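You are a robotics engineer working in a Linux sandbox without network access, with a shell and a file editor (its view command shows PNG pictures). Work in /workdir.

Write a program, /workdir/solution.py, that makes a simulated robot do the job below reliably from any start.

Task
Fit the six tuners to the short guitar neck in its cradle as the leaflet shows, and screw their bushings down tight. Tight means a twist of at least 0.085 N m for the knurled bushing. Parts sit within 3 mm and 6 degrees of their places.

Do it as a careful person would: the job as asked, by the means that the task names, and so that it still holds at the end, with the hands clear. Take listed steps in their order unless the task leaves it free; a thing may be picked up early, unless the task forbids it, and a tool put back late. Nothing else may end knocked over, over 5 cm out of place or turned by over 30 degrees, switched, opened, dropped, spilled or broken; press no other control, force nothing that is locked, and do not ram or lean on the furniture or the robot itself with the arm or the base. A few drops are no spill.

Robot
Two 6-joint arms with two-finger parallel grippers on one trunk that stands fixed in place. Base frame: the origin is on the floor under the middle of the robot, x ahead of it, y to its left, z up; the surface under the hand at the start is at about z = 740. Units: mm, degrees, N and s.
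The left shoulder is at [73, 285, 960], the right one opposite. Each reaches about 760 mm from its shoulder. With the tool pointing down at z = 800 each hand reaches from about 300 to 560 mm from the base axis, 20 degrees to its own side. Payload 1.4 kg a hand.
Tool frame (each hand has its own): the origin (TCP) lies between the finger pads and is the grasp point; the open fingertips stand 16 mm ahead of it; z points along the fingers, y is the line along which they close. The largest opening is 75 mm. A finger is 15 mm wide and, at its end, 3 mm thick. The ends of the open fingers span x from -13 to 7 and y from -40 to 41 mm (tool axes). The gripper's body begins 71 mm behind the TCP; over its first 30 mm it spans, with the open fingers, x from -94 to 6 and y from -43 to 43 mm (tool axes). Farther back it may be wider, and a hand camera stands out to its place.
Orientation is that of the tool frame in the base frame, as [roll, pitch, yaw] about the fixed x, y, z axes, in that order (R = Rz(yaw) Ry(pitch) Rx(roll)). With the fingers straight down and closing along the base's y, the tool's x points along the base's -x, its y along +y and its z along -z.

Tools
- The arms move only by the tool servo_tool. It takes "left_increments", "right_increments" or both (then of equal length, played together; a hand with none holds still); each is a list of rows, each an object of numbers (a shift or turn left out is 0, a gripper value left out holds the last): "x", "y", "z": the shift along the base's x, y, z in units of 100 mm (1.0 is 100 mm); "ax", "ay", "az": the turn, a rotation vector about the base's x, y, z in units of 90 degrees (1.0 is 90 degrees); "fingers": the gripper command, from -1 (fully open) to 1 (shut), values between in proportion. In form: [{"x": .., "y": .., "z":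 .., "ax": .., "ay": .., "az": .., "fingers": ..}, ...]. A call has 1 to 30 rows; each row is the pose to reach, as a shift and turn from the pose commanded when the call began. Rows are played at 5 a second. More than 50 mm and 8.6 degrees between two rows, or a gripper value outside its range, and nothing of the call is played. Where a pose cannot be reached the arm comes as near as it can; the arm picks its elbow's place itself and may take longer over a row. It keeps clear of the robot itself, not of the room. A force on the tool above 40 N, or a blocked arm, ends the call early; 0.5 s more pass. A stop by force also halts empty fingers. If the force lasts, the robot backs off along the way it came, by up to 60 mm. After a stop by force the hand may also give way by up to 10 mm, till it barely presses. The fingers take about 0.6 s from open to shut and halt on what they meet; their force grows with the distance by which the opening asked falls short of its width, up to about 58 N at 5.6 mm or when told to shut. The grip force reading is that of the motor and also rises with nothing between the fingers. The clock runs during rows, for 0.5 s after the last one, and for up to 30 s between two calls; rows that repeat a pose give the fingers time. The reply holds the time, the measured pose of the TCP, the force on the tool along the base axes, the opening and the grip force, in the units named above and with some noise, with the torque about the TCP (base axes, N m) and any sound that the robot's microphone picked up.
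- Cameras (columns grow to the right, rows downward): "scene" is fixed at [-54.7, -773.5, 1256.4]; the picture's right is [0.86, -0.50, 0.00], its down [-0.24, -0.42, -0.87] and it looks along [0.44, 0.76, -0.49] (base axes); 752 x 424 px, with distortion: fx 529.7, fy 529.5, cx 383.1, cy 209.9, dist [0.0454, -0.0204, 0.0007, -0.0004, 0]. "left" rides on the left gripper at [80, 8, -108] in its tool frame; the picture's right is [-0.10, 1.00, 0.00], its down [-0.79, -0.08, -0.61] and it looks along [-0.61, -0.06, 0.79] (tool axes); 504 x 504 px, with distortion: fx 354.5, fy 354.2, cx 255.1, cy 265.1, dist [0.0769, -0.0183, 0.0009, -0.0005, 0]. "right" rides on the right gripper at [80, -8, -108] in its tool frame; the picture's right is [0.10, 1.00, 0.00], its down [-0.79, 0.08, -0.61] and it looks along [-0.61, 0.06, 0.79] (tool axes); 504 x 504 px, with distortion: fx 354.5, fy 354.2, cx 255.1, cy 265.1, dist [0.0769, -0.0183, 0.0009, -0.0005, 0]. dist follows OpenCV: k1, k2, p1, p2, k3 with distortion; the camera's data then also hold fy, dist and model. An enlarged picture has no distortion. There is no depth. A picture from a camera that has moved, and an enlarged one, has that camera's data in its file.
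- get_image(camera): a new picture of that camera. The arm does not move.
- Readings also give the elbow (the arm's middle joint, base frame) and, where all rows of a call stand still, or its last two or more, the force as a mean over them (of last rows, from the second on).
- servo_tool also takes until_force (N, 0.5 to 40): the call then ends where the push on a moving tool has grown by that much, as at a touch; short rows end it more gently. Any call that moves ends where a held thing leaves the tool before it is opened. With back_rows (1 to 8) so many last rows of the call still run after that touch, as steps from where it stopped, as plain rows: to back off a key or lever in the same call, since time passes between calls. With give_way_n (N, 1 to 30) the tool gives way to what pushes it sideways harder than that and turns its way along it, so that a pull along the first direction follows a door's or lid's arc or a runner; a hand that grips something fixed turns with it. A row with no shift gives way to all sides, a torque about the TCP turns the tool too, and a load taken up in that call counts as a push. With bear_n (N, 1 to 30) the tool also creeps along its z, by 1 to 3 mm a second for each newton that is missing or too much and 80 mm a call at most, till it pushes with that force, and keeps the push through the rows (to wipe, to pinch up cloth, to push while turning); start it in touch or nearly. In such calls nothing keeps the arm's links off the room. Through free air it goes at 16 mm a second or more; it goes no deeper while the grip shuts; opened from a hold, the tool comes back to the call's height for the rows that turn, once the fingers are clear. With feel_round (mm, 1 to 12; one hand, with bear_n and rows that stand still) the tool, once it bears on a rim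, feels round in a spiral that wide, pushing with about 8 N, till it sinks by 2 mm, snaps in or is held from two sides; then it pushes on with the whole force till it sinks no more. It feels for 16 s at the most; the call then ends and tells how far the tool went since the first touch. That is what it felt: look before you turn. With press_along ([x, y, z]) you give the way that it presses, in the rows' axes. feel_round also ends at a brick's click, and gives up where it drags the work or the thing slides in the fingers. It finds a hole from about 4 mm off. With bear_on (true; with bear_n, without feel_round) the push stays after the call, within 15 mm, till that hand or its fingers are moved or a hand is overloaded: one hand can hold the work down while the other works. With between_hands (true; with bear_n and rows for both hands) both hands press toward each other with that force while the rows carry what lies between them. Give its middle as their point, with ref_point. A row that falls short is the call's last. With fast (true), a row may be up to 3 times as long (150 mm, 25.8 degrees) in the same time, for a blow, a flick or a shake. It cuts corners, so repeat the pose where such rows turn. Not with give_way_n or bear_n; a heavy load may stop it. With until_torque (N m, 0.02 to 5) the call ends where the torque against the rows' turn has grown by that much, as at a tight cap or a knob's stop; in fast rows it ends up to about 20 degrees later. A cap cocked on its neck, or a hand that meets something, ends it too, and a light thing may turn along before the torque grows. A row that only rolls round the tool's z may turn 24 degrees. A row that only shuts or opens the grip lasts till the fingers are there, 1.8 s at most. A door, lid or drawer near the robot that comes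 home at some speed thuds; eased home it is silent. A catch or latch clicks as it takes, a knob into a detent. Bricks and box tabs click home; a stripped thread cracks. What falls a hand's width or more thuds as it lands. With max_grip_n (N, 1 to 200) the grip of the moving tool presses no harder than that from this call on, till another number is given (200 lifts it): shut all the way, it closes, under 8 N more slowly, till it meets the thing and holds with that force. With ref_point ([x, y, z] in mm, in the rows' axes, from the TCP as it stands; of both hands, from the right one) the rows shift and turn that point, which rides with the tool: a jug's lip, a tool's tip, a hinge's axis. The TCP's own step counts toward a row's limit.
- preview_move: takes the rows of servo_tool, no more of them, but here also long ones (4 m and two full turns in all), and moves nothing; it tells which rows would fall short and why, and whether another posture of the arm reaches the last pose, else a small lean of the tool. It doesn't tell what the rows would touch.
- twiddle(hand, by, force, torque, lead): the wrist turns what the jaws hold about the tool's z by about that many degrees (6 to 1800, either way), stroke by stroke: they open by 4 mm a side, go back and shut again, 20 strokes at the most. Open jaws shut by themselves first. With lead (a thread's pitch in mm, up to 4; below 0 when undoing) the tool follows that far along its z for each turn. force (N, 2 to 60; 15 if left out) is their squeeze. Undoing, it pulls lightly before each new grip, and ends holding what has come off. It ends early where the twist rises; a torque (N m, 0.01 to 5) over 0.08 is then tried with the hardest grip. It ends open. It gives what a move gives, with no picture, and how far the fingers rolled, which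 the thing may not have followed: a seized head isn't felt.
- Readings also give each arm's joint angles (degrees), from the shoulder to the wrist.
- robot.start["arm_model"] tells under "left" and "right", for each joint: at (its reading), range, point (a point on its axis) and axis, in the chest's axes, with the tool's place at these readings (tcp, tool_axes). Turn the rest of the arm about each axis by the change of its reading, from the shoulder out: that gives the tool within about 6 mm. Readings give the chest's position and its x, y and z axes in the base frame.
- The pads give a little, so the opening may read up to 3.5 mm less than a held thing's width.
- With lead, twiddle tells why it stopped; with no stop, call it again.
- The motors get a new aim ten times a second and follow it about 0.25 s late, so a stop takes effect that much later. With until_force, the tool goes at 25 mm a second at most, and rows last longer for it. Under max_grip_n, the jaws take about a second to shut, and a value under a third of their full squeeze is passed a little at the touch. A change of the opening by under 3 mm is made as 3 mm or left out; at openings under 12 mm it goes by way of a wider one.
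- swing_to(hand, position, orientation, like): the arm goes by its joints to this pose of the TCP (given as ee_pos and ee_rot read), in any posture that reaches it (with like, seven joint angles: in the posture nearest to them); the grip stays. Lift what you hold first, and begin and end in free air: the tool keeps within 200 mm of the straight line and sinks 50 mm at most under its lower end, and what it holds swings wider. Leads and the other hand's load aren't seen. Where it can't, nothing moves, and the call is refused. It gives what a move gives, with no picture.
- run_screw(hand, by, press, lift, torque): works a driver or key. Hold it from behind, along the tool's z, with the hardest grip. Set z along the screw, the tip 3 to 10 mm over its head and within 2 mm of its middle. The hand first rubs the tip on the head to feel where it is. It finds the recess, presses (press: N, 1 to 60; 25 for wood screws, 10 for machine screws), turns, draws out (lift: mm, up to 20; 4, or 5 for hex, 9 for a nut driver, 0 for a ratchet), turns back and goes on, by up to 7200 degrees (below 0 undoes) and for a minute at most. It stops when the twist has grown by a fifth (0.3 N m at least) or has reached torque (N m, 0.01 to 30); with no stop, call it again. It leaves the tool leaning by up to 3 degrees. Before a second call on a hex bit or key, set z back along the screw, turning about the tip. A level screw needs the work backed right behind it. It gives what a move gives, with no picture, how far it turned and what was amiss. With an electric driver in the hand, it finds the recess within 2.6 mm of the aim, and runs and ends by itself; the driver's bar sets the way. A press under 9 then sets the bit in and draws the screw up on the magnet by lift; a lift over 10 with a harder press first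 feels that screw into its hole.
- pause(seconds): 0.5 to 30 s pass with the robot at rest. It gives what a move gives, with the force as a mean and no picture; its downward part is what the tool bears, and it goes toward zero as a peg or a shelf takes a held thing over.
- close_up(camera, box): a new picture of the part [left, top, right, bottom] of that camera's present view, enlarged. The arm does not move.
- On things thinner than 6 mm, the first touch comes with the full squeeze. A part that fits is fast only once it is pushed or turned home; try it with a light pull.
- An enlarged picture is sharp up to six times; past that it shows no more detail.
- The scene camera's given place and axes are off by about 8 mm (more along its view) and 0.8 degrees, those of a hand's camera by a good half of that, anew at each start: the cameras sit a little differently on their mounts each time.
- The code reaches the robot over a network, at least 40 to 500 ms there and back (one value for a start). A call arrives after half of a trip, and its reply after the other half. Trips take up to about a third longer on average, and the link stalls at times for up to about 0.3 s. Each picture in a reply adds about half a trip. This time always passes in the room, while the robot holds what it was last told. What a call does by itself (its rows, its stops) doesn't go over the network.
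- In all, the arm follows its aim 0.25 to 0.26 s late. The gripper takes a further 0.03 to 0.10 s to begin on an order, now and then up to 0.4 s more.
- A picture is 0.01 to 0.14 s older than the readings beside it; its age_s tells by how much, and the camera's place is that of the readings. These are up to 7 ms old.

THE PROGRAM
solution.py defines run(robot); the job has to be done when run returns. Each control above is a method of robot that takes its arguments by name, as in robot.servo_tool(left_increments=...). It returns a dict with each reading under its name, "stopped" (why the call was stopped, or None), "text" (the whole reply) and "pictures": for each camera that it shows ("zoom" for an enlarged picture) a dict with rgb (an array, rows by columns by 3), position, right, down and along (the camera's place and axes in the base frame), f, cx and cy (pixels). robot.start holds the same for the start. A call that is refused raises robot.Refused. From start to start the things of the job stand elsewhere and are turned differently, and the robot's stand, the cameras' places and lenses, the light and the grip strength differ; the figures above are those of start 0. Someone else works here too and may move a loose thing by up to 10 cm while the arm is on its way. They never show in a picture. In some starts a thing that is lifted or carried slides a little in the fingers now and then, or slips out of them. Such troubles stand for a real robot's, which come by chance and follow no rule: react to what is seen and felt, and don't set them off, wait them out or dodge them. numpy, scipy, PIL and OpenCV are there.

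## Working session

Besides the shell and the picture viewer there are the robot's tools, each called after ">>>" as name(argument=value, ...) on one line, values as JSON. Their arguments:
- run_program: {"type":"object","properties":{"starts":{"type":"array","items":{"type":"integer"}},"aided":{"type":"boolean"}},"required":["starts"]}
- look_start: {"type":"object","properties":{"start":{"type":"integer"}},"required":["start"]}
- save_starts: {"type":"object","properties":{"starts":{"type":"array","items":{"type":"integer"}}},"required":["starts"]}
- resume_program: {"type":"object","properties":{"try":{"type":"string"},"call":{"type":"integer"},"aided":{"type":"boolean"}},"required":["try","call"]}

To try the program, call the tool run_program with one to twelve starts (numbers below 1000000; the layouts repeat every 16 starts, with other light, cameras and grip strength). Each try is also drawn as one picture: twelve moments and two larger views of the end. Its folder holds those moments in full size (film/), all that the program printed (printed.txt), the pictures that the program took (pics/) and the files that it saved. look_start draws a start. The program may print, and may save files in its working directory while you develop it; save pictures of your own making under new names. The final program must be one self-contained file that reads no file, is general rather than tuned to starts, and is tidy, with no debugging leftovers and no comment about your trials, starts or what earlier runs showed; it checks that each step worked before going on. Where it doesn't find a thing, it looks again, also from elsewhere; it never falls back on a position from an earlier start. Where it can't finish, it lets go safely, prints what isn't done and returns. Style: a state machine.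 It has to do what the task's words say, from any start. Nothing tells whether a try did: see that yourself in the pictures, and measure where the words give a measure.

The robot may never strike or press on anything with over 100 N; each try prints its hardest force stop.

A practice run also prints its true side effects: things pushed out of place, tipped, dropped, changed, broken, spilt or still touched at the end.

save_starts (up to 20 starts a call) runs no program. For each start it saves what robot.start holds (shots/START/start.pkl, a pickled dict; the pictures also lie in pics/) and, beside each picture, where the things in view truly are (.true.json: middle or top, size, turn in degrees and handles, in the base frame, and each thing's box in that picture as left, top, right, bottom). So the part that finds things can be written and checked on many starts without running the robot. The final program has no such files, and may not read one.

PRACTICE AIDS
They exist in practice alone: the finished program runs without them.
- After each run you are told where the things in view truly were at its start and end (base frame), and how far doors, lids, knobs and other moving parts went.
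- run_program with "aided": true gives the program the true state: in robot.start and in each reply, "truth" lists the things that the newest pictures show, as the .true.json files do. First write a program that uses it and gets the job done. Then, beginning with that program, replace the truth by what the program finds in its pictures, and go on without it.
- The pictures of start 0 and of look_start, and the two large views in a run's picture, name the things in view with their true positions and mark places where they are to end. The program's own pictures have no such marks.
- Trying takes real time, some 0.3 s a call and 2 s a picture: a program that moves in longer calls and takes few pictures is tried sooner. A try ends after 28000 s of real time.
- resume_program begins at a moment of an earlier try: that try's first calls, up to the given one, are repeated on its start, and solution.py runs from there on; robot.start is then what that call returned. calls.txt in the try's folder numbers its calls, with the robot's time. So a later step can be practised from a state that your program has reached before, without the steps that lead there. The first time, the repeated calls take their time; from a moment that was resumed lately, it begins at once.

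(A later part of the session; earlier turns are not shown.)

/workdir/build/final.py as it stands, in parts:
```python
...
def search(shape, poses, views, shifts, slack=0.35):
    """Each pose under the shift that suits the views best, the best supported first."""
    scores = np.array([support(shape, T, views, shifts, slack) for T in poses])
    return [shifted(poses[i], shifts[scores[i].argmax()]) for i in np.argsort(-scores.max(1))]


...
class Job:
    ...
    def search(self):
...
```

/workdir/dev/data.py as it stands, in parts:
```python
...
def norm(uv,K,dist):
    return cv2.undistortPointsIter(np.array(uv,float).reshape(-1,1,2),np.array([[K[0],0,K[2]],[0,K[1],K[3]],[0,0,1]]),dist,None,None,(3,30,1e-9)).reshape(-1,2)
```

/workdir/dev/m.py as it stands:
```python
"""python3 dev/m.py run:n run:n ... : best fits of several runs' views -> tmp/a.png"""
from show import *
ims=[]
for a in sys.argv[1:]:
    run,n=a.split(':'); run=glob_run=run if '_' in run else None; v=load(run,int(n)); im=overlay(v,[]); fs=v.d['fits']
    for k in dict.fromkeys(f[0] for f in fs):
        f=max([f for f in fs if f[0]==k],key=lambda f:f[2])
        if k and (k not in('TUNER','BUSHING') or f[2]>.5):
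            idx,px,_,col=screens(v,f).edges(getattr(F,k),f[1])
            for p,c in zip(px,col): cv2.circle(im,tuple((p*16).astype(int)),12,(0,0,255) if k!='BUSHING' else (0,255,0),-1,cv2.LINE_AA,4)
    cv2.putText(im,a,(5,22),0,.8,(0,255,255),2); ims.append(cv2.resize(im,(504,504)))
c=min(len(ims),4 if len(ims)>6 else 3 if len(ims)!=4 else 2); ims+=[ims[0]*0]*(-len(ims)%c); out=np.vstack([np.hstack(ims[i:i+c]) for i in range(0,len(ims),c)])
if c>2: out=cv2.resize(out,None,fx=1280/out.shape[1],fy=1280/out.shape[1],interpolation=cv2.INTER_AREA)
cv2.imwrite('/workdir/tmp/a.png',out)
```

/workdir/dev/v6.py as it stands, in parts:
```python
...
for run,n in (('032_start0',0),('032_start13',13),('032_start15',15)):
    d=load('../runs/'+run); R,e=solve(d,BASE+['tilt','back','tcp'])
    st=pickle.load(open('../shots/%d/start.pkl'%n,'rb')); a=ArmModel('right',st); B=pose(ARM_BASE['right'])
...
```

```bash
cd /workdir; grep -v "local\|^  hold\|sink\|check_\|== SEARCH\|nothing\|took\|== CARRY\|== SE\|destin" runs/047_start6/log.txt | cut -c1-150 | awk '/stock/{if($0~/dropped \[\]/){printf "%s(%s) ",$2,$5; next}} {print}' | head -60; grep "nothing" runs/047_start6/log.txt | cut -c1-70 | sort -k2 | awk '{print}' | head -70 | tr -s ' ' | sed 's/examine//; s/-> nothing//' | paste - - - 
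```

```text
== CALIBRATE [0 t=0 real=0 pics=0]
== SURVEY [60 t=117 real=225 pics=31]
  large ['[536.1 135.1 753.2] t0.0 b1', '[458.6 -83.6 749. ] t0.0 b0', '[662.4 205.7 740. ] t0.0 b-0']
  examine [586. -77. 747.] v36 B0.56 T0.82 -> tuner [ 581.6 -109.1  743.4] t1.9 b86 | tune[579, -97, 769] y-4 t0
  examine [ 479. -125.  756.] v39 B0.56 T0.90 -> tuner [479.  -93.3 746.1] t0.5 b-90 | tune[477, -110, 769] y-180 t0
  examine [ 439. -126.  756.] v40 B0.59 T0.89 -> tuner [439.6 -93.5 746.1] t2.0 b-90 | tune[437, -110, 769] y-180 t0
  examine [ 518. -205.  747.] v42 B0.57 T0.81 -> tuner [ 490.8 -226.8  737.9] t0.4 b36 | tune[501, -220, 760] y-54 t0
  examine [518. -48. 756.] v43 B0.93 -> bushing [518.2 -48.  749.7] t0.4 b0 | bush[517, -49, 755] y90 t0
  examine [526.  15. 747.] v44 B0.94 -> bushing [526.   14.8 740.1] t0.3 b-1 | bush[525, 14, 746] y43 t0
  examine [479. -47. 756.] v45 B0.93 -> bushing [478.6 -47.8 748.8] t0.6 b-0 | bush[477, -49, 755] y90 t0
v35(7)   examine [626.  28. 747.] v47 B0.94 -> bushing [625.3  29.7 740.9] t0.6 b1 | bush[623, 30, 746] y-147 t0
  examine [610. -26. 747.] v48 B0.88 -> bushing [609.6 -25.9 742. ] t3.3 b-0 | bush[607, -25, 746] y-175 t180
v46(9)   examine [ 379. -171.  747.] v51 B0.60 T0.89 -> tuner [ 378.6 -203.7  738.8] t0.5 b89 | tune[380, -188, 760] y0 t0
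v50(10)   examine [315. 127. 747.] v54 B0.94 -> bushing [314.4 128.6 741.5] t0.2 b-0 | bush[314, 131, 746] y90 t0
v53(11) v56(11) v57(11) v58(11) v59(11) v61(11) v62(11) v64(11) v65(11) v73(11) v74(11) v78(11) v81(11) v82(11) v83(11) v85(11) v87(11) v89(11) v90(11) v91(11) v93(11) v94(11) v95(11) v96(11) v98(11) v100(11) v101(11) v102(11) v103(11) v104(11) v105(11) v106(11) v107(11) v108(11) v109(11) v110(11) v111(11) v112(11) v113(11) v114(11) v115(11) v116(11) v121(11) v122(11)   examine [289. -52. 747.] v145 B0.67 T0.79 -> tuner [297.2 -22.  740. ] t0.6 b-106 | tune[292, -34, 760] y164 t0
v144(12) == FETCH [247 t=738 real=1852 pics=147]
v147(12)   sight True v151 T0.83 [298.9 -18.8 739.3] t0.4 b-106 moved [0.5 0.4 2.2] | tune[292, -34, 760] y164 t0
  take cost 0.0 left w 17 [298.3 -20.6 760.5] t179.6 b74 q [-59.  46.  90.  42.  -0.  47.]
  track TUNER True v152 T0.86 [299.  -17.8 738.8] t0.1 b-106 moved [ 0.1  1.  -0.5  0.3  0.1  0.1]
  track TUNER True v157 C0.67 T0.80 [440.7 137.3 765.3] t0.3 b-0 moved [-0.8 -0.3 -0.1  0.3 -0.  -0. ]
== FETCH [275 t=797 real=1945 pics=158]
v158(12)   sight True v161 T0.83 [ 380.8 -203.3  738.9] t0.3 b90 moved [0.1 0.6 1.3] | tune[380, -188, 760] y0 t0
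  take cost 0.7 right w 17 [ 380.8 -199.1  759.9] t169.7 b90 q [ 15.  32. 116.  36.   9. 107.]
  track TUNER True v162 T0.84 [ 380.3 -202.8  738.9] t0.5 b89 moved [-0.5  0.5  0.  -0.2  0.2 -0.1]
  track TUNER True v173 C0.46 T0.88 [393.6  54.5 764.9] t0.2 b-180 moved [ 0.4  0.1 -0.6  0.  -0.3  0.1]
== FETCH [317 t=858 real=2044 pics=174]
v174(12)   sight True v176 T0.81 [ 488.8 -228.7  738.3] t0.0 b36 moved [ 0.   0.1 -0. ] | tune[501, -220, 760] y-54 t0
  take cost 1.4 right w 17 [ 487.  -230.   758.8] t160.0 b-144 q [  8.  43.  98.  23. -10. -25.]
  track TUNER True v177 T0.82 [ 488.8 -228.4  738.5] t0.1 b36 moved [ 0.   0.3  0.2 -0.1 -0.1  0. ]
  track TUNER True v182 C0.63 T0.75 [440.5  54.2 765.2] t0.2 b-1 moved [-0.9 -0.2 -0.6  0.1 -0.1 -1.1]
== FETCH [342 t=896 real=2109 pics=183]
v183(12)   sight True v188 T0.87 [477.2 -93.9 747. ] t0.5 b-90 moved [ 0.2 -1.8  1.3] | tune[477, -110, 769] y-180 t0
  take cost 1.3 right w 17 [ 477.3 -100.   767.5] t160.4 b-90 q [ 23.  51.  79.  44. -19. -64.]
  track TUNER True v189 T0.87 [477.4 -94.9 747.2] t0.5 b-90 moved [ 0.3 -1.   0.2 -0.1 -0.1 -0.2]
  track TUNER True v194 C0.54 T0.89 [393.1  96.2 764.8] t0.4 b-180 moved [-0.2 -0.7 -0.5  0.2  0.5  0.1]
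== FETCH [371 t=952 real=2198 pics=195]
v195(12)   sight True v197 T0.86 [439.3 -92.7 747.1] t0.2 b-90 moved [-0.5  1.2  1.6] | tune[437, -110, 769] y-180 t0
  take cost 1.7 left w 17 [439.3 -89.6 767.1] t155.1 b90 q [-44.  62.  58.  40.  17.  43.]
  track TUNER True v198 T0.77 [439.  -92.5 746.9] t0.2 b-90 moved [-0.3  0.2 -0.2  0.   0.2 -0. ]
  track TUNER True v203 C0.45 T0.82 [441.   95.  764.2] t0.3 b0 moved [-0.6 -0.2 -0.6  0.2 -0.   0.3]
== FETCH [398 t=996 real=2257 pics=204]
v204(12)   sight True v208 T0.78 [ 578.5 -109.9  746.7] t0.0 b86 moved [-0.2 -3.6  1.5] | tune[579, -97, 769] y-4 t0
  take cost 7.0 right w 17 [ 577.9 -117.2  763.6] t130.0 b-94 q [  9.  68.  55.  43. -49. -68.]
  track TUNER True v209 T0.79 [ 579.1 -110.   747. ] t0.1 b86 moved [ 0.6 -0.1  0.3 -0.  -0.   0. ]
  sight True v212 T0.78 [313.   19.7 737.9] t0.2 b120 moved [ 0.  -0.5 -0.8] | tune[305, 34, 760] y31 t0
== FETCH [422 t=1059 real=2350 pics=213]
v213(12)   sight True v214 T0.86 [314.8  22.7 737.8] t1.1 b121 moved [-0.2  0.5  1.2] | tune[305, 34, 760] y31 t0
  take cost 0.0 left w 17 [313.9  24.  759. ] t178.9 b121 q [-50.  46.  92.  42.  -1.  10.]
  track TUNER True v215 T0.87 [314.3  22.1 738. ] t1.2 b121 moved [-0.5 -0.6  0.2  0.   0.  -0.2]
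  track TUNER True v220 C0.43 T0.88 [394.1 137.9 764.8] t0.1 b180 moved [ 0.1 -0.4 -0.2  0.   0.  -0.1]
== INSPECT [448 t=1098 real=2407 pics=221]
  track TUNER True v221 C0.53 T0.89 [393.5 137.  764.7] t0.6 b180 moved [ 0.1 -0.5 -0.3 -0.3  0.4 -0.2]
  track TUNER True v221 C0.54 T0.91 [393.3  95.1 764.4] t0.5 b180 moved [ 0.  -0.4 -0.6 -0.   0.4 -0.2]
  track TUNER True v221 C0.54 T0.91 [440.8  95.  764.6] t0.4 b0 moved [-0.5 -0.3 -0.3 -0.3  0.2  0.4]
  track TUNER True v221 C0.54 T0.91 [440.2  53.3 764.5] t0.5 b-1 moved [-0.9 -0.1 -0.3  0.2  0.3 -1.1]
  track TUNER True v221 C0.54 T0.92 [393.   53.9 764.7] t0.6 b180 moved [-0.1  0.3 -0.2 -0.   0.5  0. ]
  track TUNER True v221 C0.54 T0.92 [440.9 137.  764.3] t0.2 b-0 moved [-0.6 -0.4 -0.7 -0.   0.  -0.2]
== LAY_NECK [451 t=1102 real=2415 pics=222]
  fretboard True v223 N0.54 [535.1 131.5 752.5] t0.0 b1 moved [-0.8 -0.   0.1  0.  -0.  -0. ] | neck[529, 351, 753] y-89 t0
  take cost 0.1 left w 47 [529.8 356.9 758.6] t170.0 b-89 q [  8.  55.  73.  49. -11. -83.]
  [ 340. -149. 747.] v146 B0.45 T0.23 	  [ 368. -148. 747.] v160 B0.23 T0.24 	  [ 382. -169. 747.] v37 B0.58 T0.89 
  [ 493. -147. 747.] v187 B0.38 T0.25 	  [ 547. -314. 747.] v159 B0.66 T0.35 	  [ 564. -139. 747.] v175 B0.42 T0.44 
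  [ 584. -129. 747.] v207 B0.46 T0.37 	  [ 676. -333. 747.] v71 B0.41 T0.31 	  [ 676. -335. 747.] v75 B0.45 T0.34 
  [ 678. -361. 747.] v72 B0.41 T0.35 	  [ 678. -372. 747.] v69 B0.42 T0.34 	  [ 678. -372. 747.] v80 B0.38 T0.30 
  [ 681. -358. 747.] v88 B0.41 T0.36 	  [ 708. -318. 747.] v92 B0.40 T0.27 	  [ 715. -323. 747.] v77 B0.47 T0.31 
  [ 717. -332. 747.] v76 B0.40 T0.34 	  [ 718. -334. 747.] v67 B0.39 T0.30 	  [ 718. -341. 747.] v66 B0.38 T0.30 
  [ 718. -345. 747.] v79 B0.37 T0.30 	  [ 718. -354. 747.] v70 B0.41 T0.28 	  [ 719. -368. 747.] v84 B0.40 T0.32 
  [ 719. -371. 747.] v68 B0.38 T0.30 	  [ 720. -356. 747.] v99 B0.41 T0.30 	  [244. 263. 747.] v97 B0.49 T0.24 
  [246. 9. 747.] v150 B0.50 T0.44 	  [246. -99. 747.] v60 B0.48 T0.27 	  [247. 185. 747.] v86 B0.51 T0.29 
  [286. -53. 747.] v52 B0.62 T0.88 	  [292. -49. 747.] v41 B0.69 T0.91 	  [355. -44. 756.] v63 B0.21 T0.14 
  [358. -44. 756.] v149 B0.22 T0.10 	  [362. -42. 756.] v117 B0.17 T0.14 	  [363. -54. 756.] v186 B0.29 T0.09 
  [377. 32. 747.] v123 B0.68 T0.47 	  [385. 100. 772.] v133 B0.52 T0.28 	  [386. 58. 772.] v137 B0.45 T0.43 
  [386. 140. 772.] v131 B0.60 T0.37 	  [396. -43. 756.] v148 B0.18 T0.11 	  [396. -51. 756.] v55 B0.20 T0.10 
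  [400. 140. 772.] v135 B0.54 T0.43 	  [401. 58. 772.] v125 B0.46 T0.40 	  [401. 99. 772.] v134 B0.48 T0.33 
  [401. -42. 756.] v119 B0.13 T0.09 	  [401. -54. 756.] v185 B0.25 T0.12 	  [438. 58. 772.] v141 B0.46 T0.38 
  [438. 99. 772.] v138 B0.51 T0.45 	  [439. -42. 755.] v196 B0.09 T0.23 	  [439. 140. 772.] v136 B0.52 T0.41 
  [440. -41. 756.] v120 B0.15 T0.23 	  [440. -93. 756.] v38 B0.65 T0.42 	  [444. -51. 756.] v49 B0.28 T0.19 
  [447. -63. 755.] v206 B0.59 T0.53 	  [453. 57. 772.] v132 B0.51 T0.45 	  [454. 99. 772.] v139 B0.55 T0.42 
  [457. 37. 759.] v310 B0.48 T0.53 	  [510. 165. 760.] v142 B0.46 T0.22 	  [511. 124. 760.] v140 B0.43 T0.22 
  [512. 84. 760.] v129 B0.42 T0.18 	  [522. -32. 754.] v305 B0.18 T0.23 	  [522. 210. 760.] v126 B0.62 T0.36 
  [544. 209. 760.] v128 B0.48 T0.27 	  [552. -45. 754.] v320 B0.25 T0.16 	  [555. -41. 756.] v118 B0.17 T0.26 
  [555. -54. 756.] v184 B0.30 T0.20 	  [556. -53. 756.] v124 B0.20 T0.18 	  [557. 166. 760.] v143 B0.49 T0.27 
  [558. 85. 760.] v127 B0.45 T0.24 	  [558. -34. 754.] v304 B0.20 T0.22 	  [558. 126. 760.] v130 B0.45 T0.18 
  [559. -66. 755.] v205 B0.58 T0.38 		
```

```bash
cd /workdir/dev; grep -h "nothing" ../runs/047_start*/log.txt | grep -E "T0\.(6|7|8|9)|B0\.(7[5-9]|8|9)" | wc -l; grep  "nothing" ../runs/047_start*/log.txt | grep -E "T0\.(5[89]|6|7|8|9)|B0\.(7[5-9]|8|9)" | sed 's/..\/runs\///; s/\/log.txt:  examine//; s/-> nothing//' | paste - - ; grep -H "examine" ../runs/047_start*/log.txt | grep -v nothing | python3 -c "
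import sys,re
for l in sys.stdin:
    m=re.search(r'-> (\w+) \[([^]]*)\].*\| (\w+)\[([^]]*)\]',l)
    import numpy as np
    if not m or m[1][:4]!=m[3] or np.linalg.norm((np.array(m[2].split(),float)-np.array(m[4].split(','),float))[:2])>30: print(l.strip()[8:170])
"; python3 m.py 047_start6:41 047_start6:52 047_start6:37 047_start10:159 047_start10:160 047_start10:163
```

```text
11
047_start1 [ 495. -118.  747.] v36 B0.57 T0.92 	047_start10 [479. -61. 747.] v42 B0.56 T0.91 
047_start10 [ 414. -306.  747.] v50 B0.55 T0.89 	047_start10 [ 557. -411.  747.] v164 B0.71 T0.59 
047_start10 [ 557. -401.  747.] v165 B0.74 T0.59 	047_start11 [ 324. -171.  747.] v40 B0.70 T0.84 
047_start13 [ 692. -320.  747.] v38 B0.58 T0.87 	047_start5 [375.  17. 747.] v99 B0.40 T0.75 
047_start6 [ 382. -169.  747.] v37 B0.58 T0.89 	047_start6 [292. -49. 747.] v41 B0.69 T0.91 
047_start6 [286. -53. 747.] v52 B0.62 T0.88 	047_start8 [ 587. -112.  747.] v38 B0.56 T0.84 
047_start9 [ 264. -237.  747.] v36 B0.54 T0.88 	
047_start10/log.txt:  examine [ 495. -349.  747.] v159 B0.75 -> bushing [ 492.3 -346.9  746.6] t11.0 b1 | tune[505, -267, 760] y3 t0
047_start10/log.txt:  examine [ 583. -351.  747.] v160 B0.76 -> bushing [ 576.9 -359.3  740.3] t21.7 b-2 | tune[505, -267, 760] y3 t0
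047_start10/log.txt:  examine [ 555. -366.  747.] v163 B0.76 -> bushing [ 552.8 -372.5  747.6] t13.5 b-1 | tune[505, -267, 760] y3 t0
```

View /workdir/tmp/a.png

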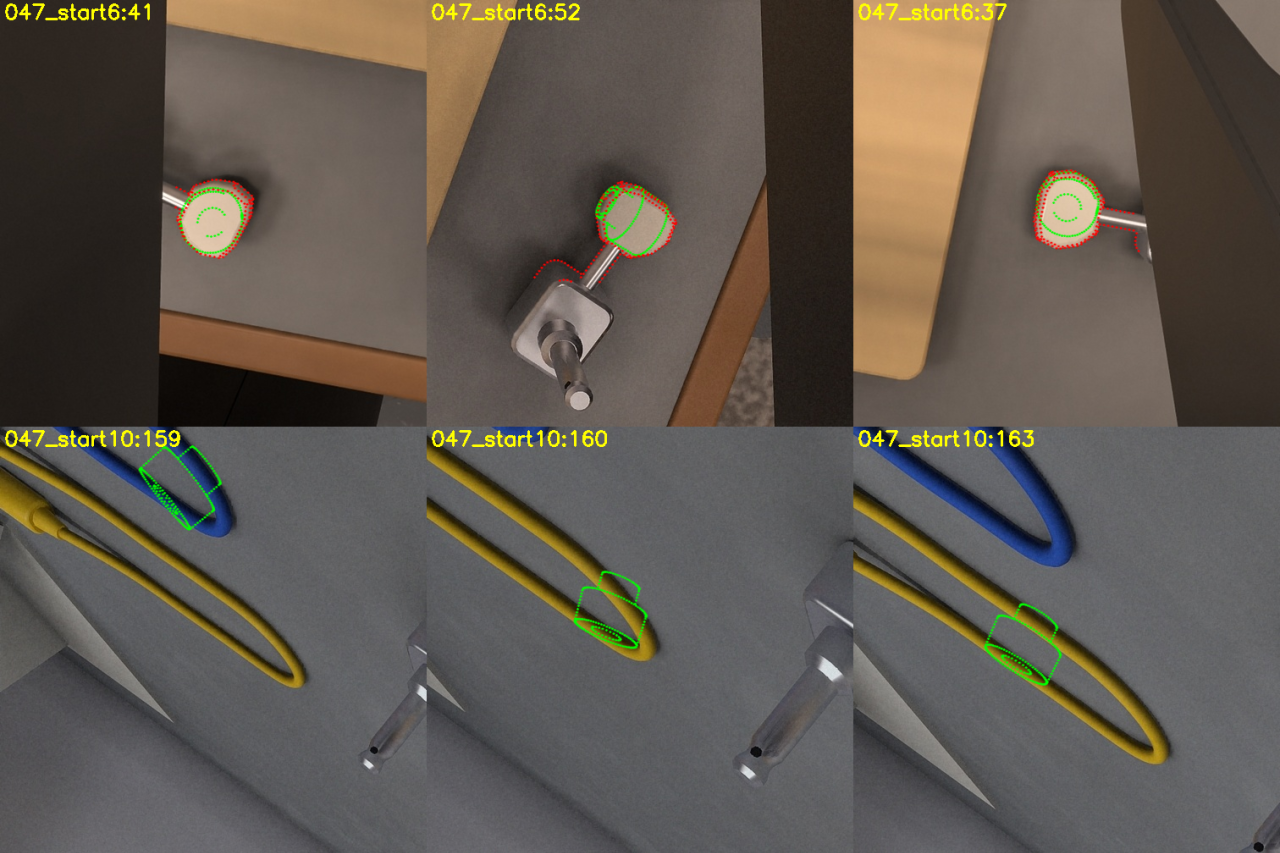

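```bash
cd /workdir/dev; python3 m.py 047_start8:102 047_start10:96 047_start14:114 047_start8:103 047_start10:97 047_start14:115; for s in 8 10 14; do grep -A14 "met something" ../runs/047_start$s/log.txt | grep "sight\|take\|took" | cut -c1-200; done; ls ../runs/047_start8/states | grep FETCH | tr '\n' ' '; grep -n "FETCH" ../runs/047_start{8,10,14}/log.txt | grep -B1 "met some" | cut -c1-100
```

```text
FETCH_122.pkl FETCH_148.pkl FETCH_173.pkl FETCH_200.pkl FETCH_229.pkl FETCH_241.pkl FETCH_314.pkl FETCH_339.pkl FETCH_365.pkl FETCH_390.pkl FETCH_416.pkl FETCH_442.pkl FETCH_446.pkl FETCH_477.pkl FETCH_98.pkl ../runs/047_start8/log.txt:135:== FETCH [229 t=402 real=954 pics=100]
../runs/047_start8/log.txt:141:PRINT Trouble in FETCH: the fingers met something on their way down
--
../runs/047_start10/log.txt:114:== FETCH [210 t=456 real=993 pics=95]
../runs/047_start10/log.txt:120:PRINT Trouble in FETCH: the fingers met something on their way down
--
../runs/047_start14/log.txt:153:== FETCH [244 t=490 real=1200 pics=113]
../runs/047_start14/log.txt:158:PRINT Trouble in FETCH: the fingers met something on their way down
```

View /workdir/tmp/a.png

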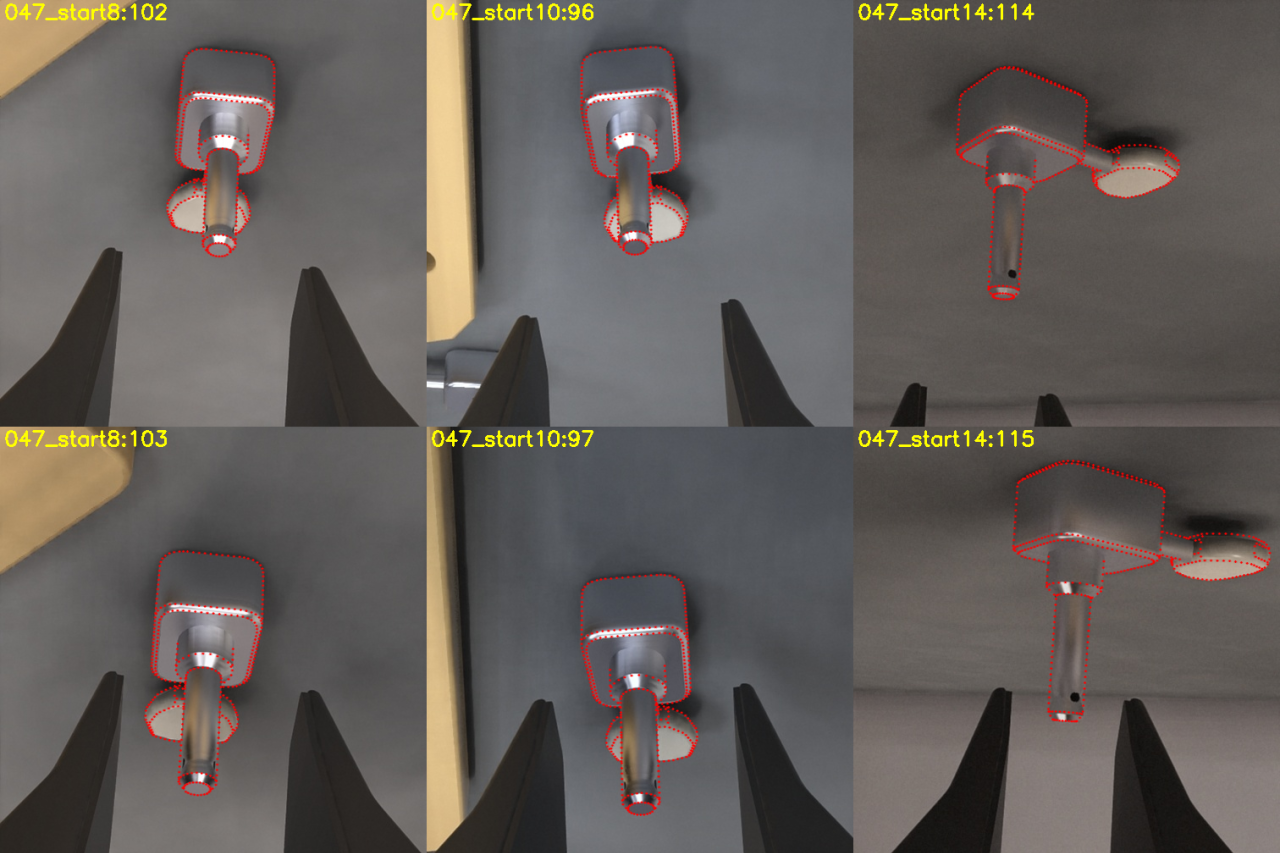

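```bash
cd /workdir; ls src; wc -l src/*; cat src/1_geometry.py src/2_arm.py src/3_vision.py
```

```text
1_geometry.py
2_arm.py
3_vision.py
4_models.py
4b_kinds.py
5_motion.py
6_finding.py
7_scene.py
8_planning.py
9_job.py
   117 src/1_geometry.py
   123 src/2_arm.py
   251 src/3_vision.py
   173 src/4_models.py
    33 src/4b_kinds.py
   254 src/5_motion.py
   146 src/6_finding.py
   276 src/7_scene.py
   188 src/8_planning.py
   546 src/9_job.py
  2107 total
"""Fits six tuners to a short guitar neck in its cradle and screws their bushings tight.

Lengths are in mm, angles in degrees, poses are 4 x 4 matrices in the base frame. The arms are
calibrated against the cradle's blue block, things are located by fitting the edges of their
shapes to the hand cameras' pictures, and a state machine (Job) works through the leaflet.
"""
from collections import namedtuple
from copy import copy
from enum import Enum
from functools import lru_cache
from itertools import product

import cv2
import numpy as np
from scipy.spatial import ConvexHull
from scipy.spatial.transform import Rotation

X, Y, Z = np.eye(3)
DOWN = np.diag([-1.0, 1.0, -1.0])
TABLE = 740.0


class Trouble(Exception):
    """A step did not work out; the job looks again and goes on from what it finds."""


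# ---------------------------------------------------------------- poses

def turn(vector):
    """Rotation matrices for rotation vectors."""
    v = np.radians(np.asarray(vector, float))
    return Rotation.from_rotvec(v.reshape(-1, 3)).as_matrix().reshape(v.shape[:-1] + (3, 3))


def about(axis, degrees):
    return turn(np.multiply.outer(degrees, axis))


def turn_of(matrix):
    return Rotation.from_matrix(matrix).as_rotvec(degrees=True)


def pose(position=(0, 0, 0), rotation=np.eye(3)):
    position, rotation = np.asarray(position, float), np.asarray(rotation, float)
    out = np.zeros(np.broadcast_shapes(position.shape[:-1], rotation.shape[:-2]) + (4, 4))
    out[..., :3, :3], out[..., :3, 3], out[..., 3, 3] = rotation, position, 1
    return out


def inv(T):
    return np.linalg.inv(T)


def apply(T, points):
    points = np.asarray(points, float)
    if points.ndim == 1:
        return T[..., :3, :3] @ points + T[..., :3, 3]
    return points @ np.swapaxes(T[..., :3, :3], -1, -2) + T[..., None, :3, 3]


def shifted(T, shift):
    return pose(shift) @ T


def raised(T, height):
    return shifted(T, np.multiply.outer(height, Z))


def nudged(T, step):
    return pose(T[..., :3, 3] + step[..., :3], turn(step[..., 3:]) @ T[..., :3, :3])


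def gap(A, B):
    """The shift and turn that lead from pose A to pose B."""
    rotation = B[..., :3, :3] @ np.swapaxes(A[..., :3, :3], -1, -2)
    return np.concatenate([B[..., :3, 3] - A[..., :3, 3], turn_of(rotation)], -1)


def length(v):
    return np.linalg.norm(v, axis=-1)


def unit(v):
    return v / np.maximum(length(v), 1e-9)[..., None]


def angle(a, b):
    return np.degrees(np.arccos(np.clip((unit(a) * unit(b)).sum(-1), -1, 1)))


def bearing(v):
    return np.degrees(np.arctan2(v[..., 1], v[..., 0]))


def tilt(T):
    return angle(T[..., :3, 2], Z)


def spin(T, degrees):
    return T @ pose(rotation=about(Z, degrees))


def hand(yaw=0, lean=0, roll=0):
    """The tool's rotation: fingers down, leaning forward about the line along which they close."""
    return about(Z, yaw) @ about(Y, -np.asarray(lean)) @ about(X, roll) @ DOWN


def combinations(*values):
    """One flat array for each list of values, holding every combination."""
    return [column.ravel() for column in np.meshgrid(*values, indexing="ij")]


def grid(reach, step, axes=(X, Y)):
    counts = np.round(np.broadcast_to(reach, len(axes)) / step)
    return np.transpose(combinations(*[np.arange(-n, n + 1) for n in counts])) * step @ np.array(axes)


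# ---------------------------------------------------------------- arms

ARM_BASE = {"left": np.array([60.0, 300.0, 960.0]), "right": np.array([60.0, -300.0, 960.0])}
JOINT_LOW = np.array([-148, -88, 20, -88, -88, -118.0])
JOINT_HIGH = np.array([148, 118, 175, 88, 88, 118.0])
WRIST_TO_TCP = np.array([44, 0, 166.3])
FRICTION_LAG = np.array([0.12, 0.33, 0.28, 0.7, 0.48, 0.65])
BACKLASH = 0.06
SAG = np.array([0, 0.05, 0.02, 0.55, 0.7, 0])
HOME = np.array([0, 20, 100, 60, 0, 0.0])
OPEN = 75.0
# Likely size of an arm's errors: joint offsets, further sag per N m, shift and turn of its stand and of its camera.
ERROR_SPREAD = np.concatenate([(1, 1, 1, 4, 2, 3), (0.01, 0.04, 0.04, 0.3, 0.4, 0.01),
                               (15, 8, 8, 0.5, 1.5, 0.01), (4, 4, 4, 0.6, 0.6, 0.6)])


def chain(side, q):
    """Joint origins, joint axes and tool pose for joint angles q."""
    q = np.asarray(q, float)
    R1 = about(Z, q[..., 0])
    R2 = R1 @ about(Y, q[..., 1])
    R3 = R2 @ about(Y, q[..., 2] - 90)
    R4 = R3 @ about(Y, q[..., 3] - 90)
    R5 = R4 @ about(X, -q[..., 4])
    R6 = R5 @ about(Z, -q[..., 5]) @ DOWN
    shoulder = ARM_BASE[side] + R1 @ [20, 0, 0]
    elbow = shoulder + R2 @ [0, 0, 264]
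    knuckle = elbow + R3 @ [245, 0, 60]
    wrist = knuckle + R4 @ [0, 0, -74]
    origins = np.stack([np.broadcast_to(ARM_BASE[side], wrist.shape), shoulder, elbow, knuckle, wrist, wrist], -2)
    axes = np.stack([R1[..., 2], R1[..., 1], R1[..., 1], R1[..., 1], -R4[..., 0], -R5[..., 2]], -2)
    return origins, axes, pose(wrist + R6 @ WRIST_TO_TCP, R6)


def forward(side, q):
    return chain(side, q)[2]


def inverse(side, T):
    """Joint angles for tool poses; where the arm is too short, its elbow comes out straight."""
    R = T[..., :3, :3]
    wrist = T[..., :3, 3] - R @ WRIST_TO_TCP - ARM_BASE[side]
    q1 = bearing(wrist)
    M = about(Z, -q1) @ R @ DOWN
    pitch = np.arctan2(M[..., 0, 2], M[..., 2, 2])
    u = np.hypot(wrist[..., 0], wrist[..., 1]) - 20 + 74 * np.sin(pitch)
    v = wrist[..., 2] + 74 * np.cos(pitch)
    forearm = np.hypot(245, 60)
    bend = np.arccos(np.clip((u * u + v * v - 264 ** 2 - forearm ** 2) / (2 * 264 * forearm), -1, 1))
    q2 = np.arctan2(u, v) - np.arctan2(forearm * np.sin(bend), 264 + forearm * np.cos(bend))
    q3 = bend + np.arctan2(60, 245)
    q5, q6 = np.arcsin(np.clip(M[..., 1, 2], -1, 1)), -np.arctan2(M[..., 1, 0], M[..., 1, 1])
    return np.stack([q1, *np.degrees([q2, q3, pitch + np.pi - q2 - q3, q5, q6])], -1)


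def gravity(side, q):
    """Torque of the arm's own weight on each joint, N m."""
    origins, axes, tool = chain(side, q)
    links = (origins[..., 1:4, :] + origins[..., 2:5, :]) / 2
    wrist_and_hand = origins[..., 4:, :] + np.array([[20], [80]]) * tool[..., None, :3, 2]
    weights = np.triu(np.ones((6, 5)), -1) * np.array([1.4, 1.0, 0.45, 0.4, 0.6]) * 9.81e-3
    levers = weights @ np.concatenate([links, wrist_and_hand], -2) - weights.sum(1)[:, None] * origins
    return (np.cross(levers, -Z) * axes).sum(-1)


def camera_pose(picture):
    u, _, v = np.linalg.svd(np.transpose([picture["right"], picture["down"], picture["along"]]))
    return pose(picture["position"], u @ v)


class ArmModel:
    """One arm's readings, and the errors that lie between them and where the tool really is."""

    def __init__(self, side, start):
        self.side = side
        self.errors, self.slack = np.zeros(len(ERROR_SPREAD)), np.zeros(6)
        self.given_mount = inv(self.read_pose(start)) @ camera_pose(start["pictures"][side])
        self.q = inverse(side, self.read_pose(start))
        self.note(start)

    def read_pose(self, reply):
        rotation = Rotation.from_euler("xyz", reply[self.side + "_ee_rot"], degrees=True)
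        return pose(reply[self.side + "_ee_pos"], rotation.as_matrix())

    def note(self, reply):
        self.note_pose(self.read_pose(reply))
        self.width = reply[self.side + "_gripper_width"]
        self.force = np.array(reply.get(self.side + "_mean force", reply[self.side + "_wrist_force"]))
        self.torque = np.array(reply[self.side + "_wrist_torque"])

    def note_pose(self, T):
        q = inverse(self.side, T)
        self.slack = np.clip(self.slack + (q - self.q) / 0.15, -1, 1)
        self.q = q

    def bent(self, q):
        return self.errors[:6] + (SAG + self.errors[6:12]) * gravity(self.side, q)

    def stand(self):
        return nudged(pose(ARM_BASE[self.side]), self.errors[12:18]) @ pose(-ARM_BASE[self.side])

    def tool_at(self, q, slack=0):
        return self.stand() @ forward(self.side, q + self.bent(q) - BACKLASH * slack)

    def tool(self):
        return self.tool_at(self.q, self.slack)

    def mount(self):
        return nudged(self.given_mount, self.errors[18:])

    def joints(self, T):
        """The joint readings at which the tool really has the given poses."""
        q = inverse(self.side, inv(self.stand()) @ T)
        straight = q[..., 2] < JOINT_LOW[2]
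        q = q - self.bent(q - self.bent(q))
        q[..., 2] = np.where(straight, 0, q[..., 2])
        return q

    def margin(self, T):
        """How far the joints stay from their limits at the given poses; below zero where out of reach."""
        return np.min([np.minimum(q - JOINT_LOW, JOINT_HIGH - q).min(-1) for q in (self.joints(T), inverse(self.side, T))], 0)


# ---------------------------------------------------------------- shapes in pictures

# Colours by which a solid stands out from what lies behind its outline.
BRIGHT, BLUE, WARM = unit(np.array([[1, 1, 1], [0, 0, 1], [1, 0, -1.0]]))
COLD = unit(np.array([-1, -0.3, 0.3]))
ANY = np.zeros(3)


def box(low, high):
    return np.transpose(combinations(*zip(low, high))).astype(float)


def lathe(*rings, sides=24):
    """Corners of a solid turned round z, from (radius, height) rings."""
    a = np.arange(sides) * 2 * np.pi / sides
    return np.vstack([np.c_[r * np.cos(a), r * np.sin(a), np.full(sides, z)] for r, z in rings])


def slab(outline, *levels):
    """Corners of a flat solid, from its outline and (inset, height) levels."""
    outline = np.array(outline, float)
    middle, half = (outline.max(0) + outline.min(0)) / 2, np.ptp(outline, axis=0) / 2
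    return np.vstack([np.c_[middle + (outline - middle) * (1 - inset / half), np.full(len(outline), z)]
                      for inset, z in levels])


def rounded(low, high, radius):
    a = np.radians([0, 30, 60, 90])
    arc = radius * (np.c_[np.cos(a), np.sin(a)] - 1)
    return np.vstack([arc * sign + np.where(sign > 0, high, low) for sign in box((-1, -1), (1, 1))])


def edge(a, b, n1, n2, colour, sharp, spacing):
    """Samples along the edge from a to b between two faces with the normals n1 and n2."""
    size = length(b - a)
    count = max(1, round(size / spacing))
    points = a + np.outer((np.arange(count) + 0.5) / count, b - a)
    return np.c_[points, np.tile(np.r_[(b - a) / size, n1, n2, colour, sharp, size / count / spacing], (count, 1))]


def rim(centre, radius, up, colour):
    """Edge samples round the mouth of a hole."""
    corners = lathe((radius, 0))
    return [edge(centre + a, centre + b, up * Z, -unit(a + b), colour, True, 1.0)
            for a, b in zip(corners, np.roll(corners, 1, 0))]


class Shape:
    """Convex solids, each given as (corners, colour), with samples along their edges.

    The edges of a solid whose colour is None are not looked for; marks are further edges.
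    The hands keep a berth from it beyond their usual margins."""

    def __init__(self, solids, spacing=1.0, marks=(), matte=True, berth=0):
        self.matte, self.berth = matte, berth
        self.solids = [corners for corners, _ in solids]
        self.corners = np.vstack(self.solids)
        self.planes, rows = [], [np.zeros((0, 17))]
        for corners, colour in solids:
            hull = ConvexHull(corners)
            self.planes.append(np.unique(hull.equations.round(6), axis=0))
            for face, k in np.ndindex(hull.neighbors.shape):
                other = hull.neighbors[face, k]
                n1, n2 = hull.equations[[face, other], :3]
                if colour is not None and face < other and n1 @ n2 < 0.99999:
                    a, b = hull.points[np.delete(hull.simplices[face], k)]
                    rows.append(edge(a, b, n1, n2, colour, n1 @ n2 < 0.84, spacing))
        rows = np.vstack(rows)
        aside = 0.1 * (rows[:, 6:9] - rows[:, 9:12])
        flush = np.maximum(self.depth(rows[:, :3] + aside), self.depth(rows[:, :3] - aside)) > 0.05
        rows = np.vstack([rows[~flush], *marks])
        self.point, self.along, self.n1, self.n2, self.colour = np.split(rows[:, :15], 5, axis=1)
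        self.sharp, self.weight = rows[:, 15] > 0, rows[:, 16]

    def depth(self, points):
        """How far points lie inside the shape; below zero outside it."""
        return np.max([-(points @ planes[:, :3].T + planes[:, 3]).max(-1) for planes in self.planes], axis=0)

    def hides(self, points, eye, grown=-0.05):
        hidden = np.zeros(len(points), bool)
        for planes in self.planes:
            here = points @ planes[:, :3].T + planes[:, 3] - grown
            there = planes[:, :3] @ eye + planes[:, 3] - grown
            cross = here / np.where(here == there, 1e-9, here - there)
            enter, leave = np.where(here > 0, cross, 0).max(1), np.where(there > 0, cross, 1).min(1)
            hidden |= (enter < leave) & ~((here > 0) & (there > 0)).any(1)
        return hidden


class Thing:
    def __init__(self, shape, T):
        self.shape, self.pose = shape, T

    @property
    def position(self):
        return self.pose[:3, 3]


class View:
    """An undistorted picture from a hand's camera. Screens are the things that stand in its way."""

    def __init__(self, picture, arm):
        self.rgb = picture["rgb"]
        self.f, self.centre = picture["f"], np.array([picture["cx"], picture["cy"]])
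        self.size = np.array(self.rgb.shape[1::-1])
        self.image = cv2.GaussianBlur(np.sqrt(self.rgb.astype(np.float32)), (0, 0), 0.8)
        self.arm, self.q, self.slack, self.width, self.tool = arm, arm.q, arm.slack, arm.width, arm.tool()
        self.camera = self.tool @ arm.mount()
        self.eye = self.camera[:3, 3]
        self.screens = [Thing(gripper(round(self.width * 2) / 2), self.tool)]

    def past(self, things):
        """The same view, with those things as further screens that reach into it."""
        view = copy(self)
        outlines = [self.project(apply(thing.pose, thing.shape.corners)) for thing in things]
        view.screens = self.screens + [thing for thing, pixels in zip(things, outlines)
                                       if (pixels.max(0) > 0).all() and (pixels.min(0) < self.size).all()]
        return view

    def open(self, margin=3):
        """The pixels that the screens leave open."""
        mask = np.zeros(self.rgb.shape[:2], np.uint8)
        for thing in self.screens:
            for solid in thing.shape.solids:
                corners = apply(thing.pose, solid[:, None] + margin * box((-1, -1, -1), (1, 1, 1))).reshape(-1, 3)
                cv2.fillConvexPoly(mask, cv2.convexHull(np.int32(np.clip(self.project(corners), -3e4, 3e4))), 1)
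        return mask == 0

    def project(self, points):
        c = (points - self.eye) @ self.camera[:3, :3]
        return self.centre + self.f * c[..., :2] / np.maximum(c[..., 2:], 1)

    def rays(self, pixels):
        flat = (pixels - self.centre) / self.f
        return unit(np.concatenate([flat, np.ones_like(flat[..., :1])], -1) @ self.camera[:3, :3].T)

    def at_height(self, pixels, z):
        rays = self.rays(pixels)
        return self.eye + rays * (z - self.eye[2]) / np.minimum(rays[..., 2:], -1e-3)

    def scale(self, point):
        """Pixels per millimetre at a point."""
        return self.f / np.maximum((point - self.eye) @ self.camera[:3, 2], 1)

    def shows(self, points, grown=0.8):
        pixels = self.project(points)
        seen = ((pixels > 4) & (pixels < self.size - 4)).all(-1)
        for thing in self.screens:
            back = inv(thing.pose)
            seen[seen] = ~thing.shape.hides(apply(back, points[seen]), apply(back, self.eye), grown)
        return seen

    def edges(self, shape, T):
        """The visible edge samples of a shape: indices, pixels, normals and the colour step along them."""
        eye = apply(inv(T), self.eye)
        sight = unit(eye - shape.point)
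        f1, f2 = (shape.n1 * sight).sum(1), (shape.n2 * sight).sum(1)
        outline = (f1 > 0) != (f2 > 0)
        index = np.flatnonzero(outline | shape.sharp & (f1 > 0.1) & (f2 > 0.1))
        index = index[~shape.hides(shape.point[index], eye)]
        index = index[self.shows(apply(T, shape.point[index]))]
        point, n1, n2, outline = shape.point[index], shape.n1[index], shape.n2[index], outline[index, None]
        pixels = self.project(apply(T, point))
        normal = unit(self.project(apply(T, point + 0.1 * shape.along[index])) - pixels)[:, ::-1] * [1, -1]
        outward = self.project(apply(T, point + 0.1 * np.where(outline, n1 + n2, n2 - n1))) - pixels
        normal *= np.where((normal * outward).sum(1) < 0, -1, 1)[:, None]
        rise = (n2 - n1) @ T[2, :3]
        shading = np.sign(rise) * (np.abs(rise) > 0.5) * shape.colour[index].any(1) * shape.matte
        return index, pixels, normal, np.where(outline, -shape.colour[index], np.outer(shading, BRIGHT))

    def sample(self, pixels):
        pixels = pixels.astype(np.float32)
        return cv2.remap(self.image, pixels[..., 0], pixels[..., 1], cv2.INTER_LINEAR, borderMode=cv2.BORDER_REPLICATE)

    def seek(self, pixels, normal, colour, reach):
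        """The offset along each normal at which the expected colour step is found, and its strength."""
        step = max(reach / 12, 0.5)
        half = max(1, round(1.2 / step))
        count = np.ceil(reach / step) + half + 1
        t = np.arange(-count, count + 1) * step
        line = pixels[:, None] + t[:, None] * normal[:, None]
        along = normal[:, None, ::-1] * [1, -1]
        profile = sum(self.sample(line + k * along) for k in (-2, 0, 2)) / 3
        power, t = step_strength(profile[:, 2 * half:] - profile[:, :-2 * half], colour), t[half + 1:-half - 1]
        a, b, c = power[:, :-2], power[:, 1:-1], power[:, 2:]
        merit = np.where((b >= a) & (b >= c), b * np.exp(-(t / reach) ** 2), 0)
        pick = np.arange(len(pixels)), merit.argmax(1)
        offset = t[pick[1]] + step / 2 * (a - c)[pick] / np.minimum((a - 2 * b + c)[pick], -1e-6)
        return offset, np.where(merit[pick] > 0, b[pick], 0)

    def support(self, shape, T, shifts, slack):
        """For each shift of a pose, how much of the shape's edges the picture bears out, and of how much."""
        index, pixels, normal, colour = self.edges(shape, T)
        if len(index) == 0:
            return np.zeros(len(shifts)), 0.0
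        middle = apply(T, shape.point[index].mean(0))
        spots = pixels[:, None] + (self.project(middle + shifts) - self.project(middle))
        across = normal[:, None] * max(slack * self.scale(middle), 1.0)
        power = step_strength(self.sample(spots + across) - self.sample(spots - across), colour)
        weight = shape.weight[index] * np.where(colour.any(1), 1, 0.6)
        return weight @ np.tanh(power / 0.8), weight.sum()


def step_strength(change, colour):
    return np.where(colour.any(1)[:, None], np.einsum("nsc,nc->ns", change, colour), length(change) - 0.2)


def support(shape, T, views, shifts=np.zeros((1, 3)), slack=0.35):
    """The share of a shape's edges that the views bear out, for each shift of its pose."""
    found, sought = zip(*[view.support(shape, T, shifts, slack) for view in views])
    return np.sum(found, axis=0) / (sum(sought) + 5)


def search(shape, poses, views, shifts, slack=0.35):
    """Each pose under the shift that suits the views best, the best supported first."""
    scores = np.array([support(shape, T, views, shifts, slack) for T in poses])
    return [shifted(poses[i], shifts[scores[i].argmax()]) for i in np.argsort(-scores.max(1))]


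Fit = namedtuple("Fit", "pose support certainty")


def fit(shape, T, views, spread, reaches, prior=None, axes=np.eye(3)):
    """Moves pose T till the shape's edges lie on those in the views.

    spread tells how far it may lie from the prior, as shifts along and turns about the given axes;
    reaches are the widths within which the edges are sought, round by round."""
    prior = T if prior is None else prior
    stiffness = np.kron(np.eye(2), axes.T) / np.reshape(spread, (6, 1))
    stiffness = stiffness.T @ stiffness
    for reach in reaches:
        slopes, misses, trust = [np.zeros((0, 6))], [np.zeros(0)], [np.zeros(0)]
        for view in views:
            index, pixels, normal, colour = view.edges(shape, T)
            if len(index):
                scale = view.scale(T[:3, 3])
                offset, strength = view.seek(pixels, normal, colour, max(reach * scale, 1.2))
                moves = view.project(apply(nudged(T, 0.01 * np.eye(6)), shape.point[index])) - pixels
                slopes.append((moves * normal).sum(2).T / 0.01 / scale)
                misses.append(offset / scale)
                trust.append(np.clip(strength / 0.8, 0, 1) ** 2 * shape.weight[index] * np.where(colour.any(1), 1, 0.4))
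        J, miss, trust = np.vstack(slopes), np.concatenate(misses), np.concatenate(trust)
        step = np.zeros(6)
        for _ in range(4):
            w = trust / (reach ** 2 + 9 * (miss - J @ step) ** 2)
            certainty = J.T * w @ J
            step = np.linalg.solve(certainty + stiffness, J.T * w @ miss + stiffness @ gap(T, prior))
        T = nudged(T, step)
    return Fit(T, support(shape, T, views)[0], certainty)
```

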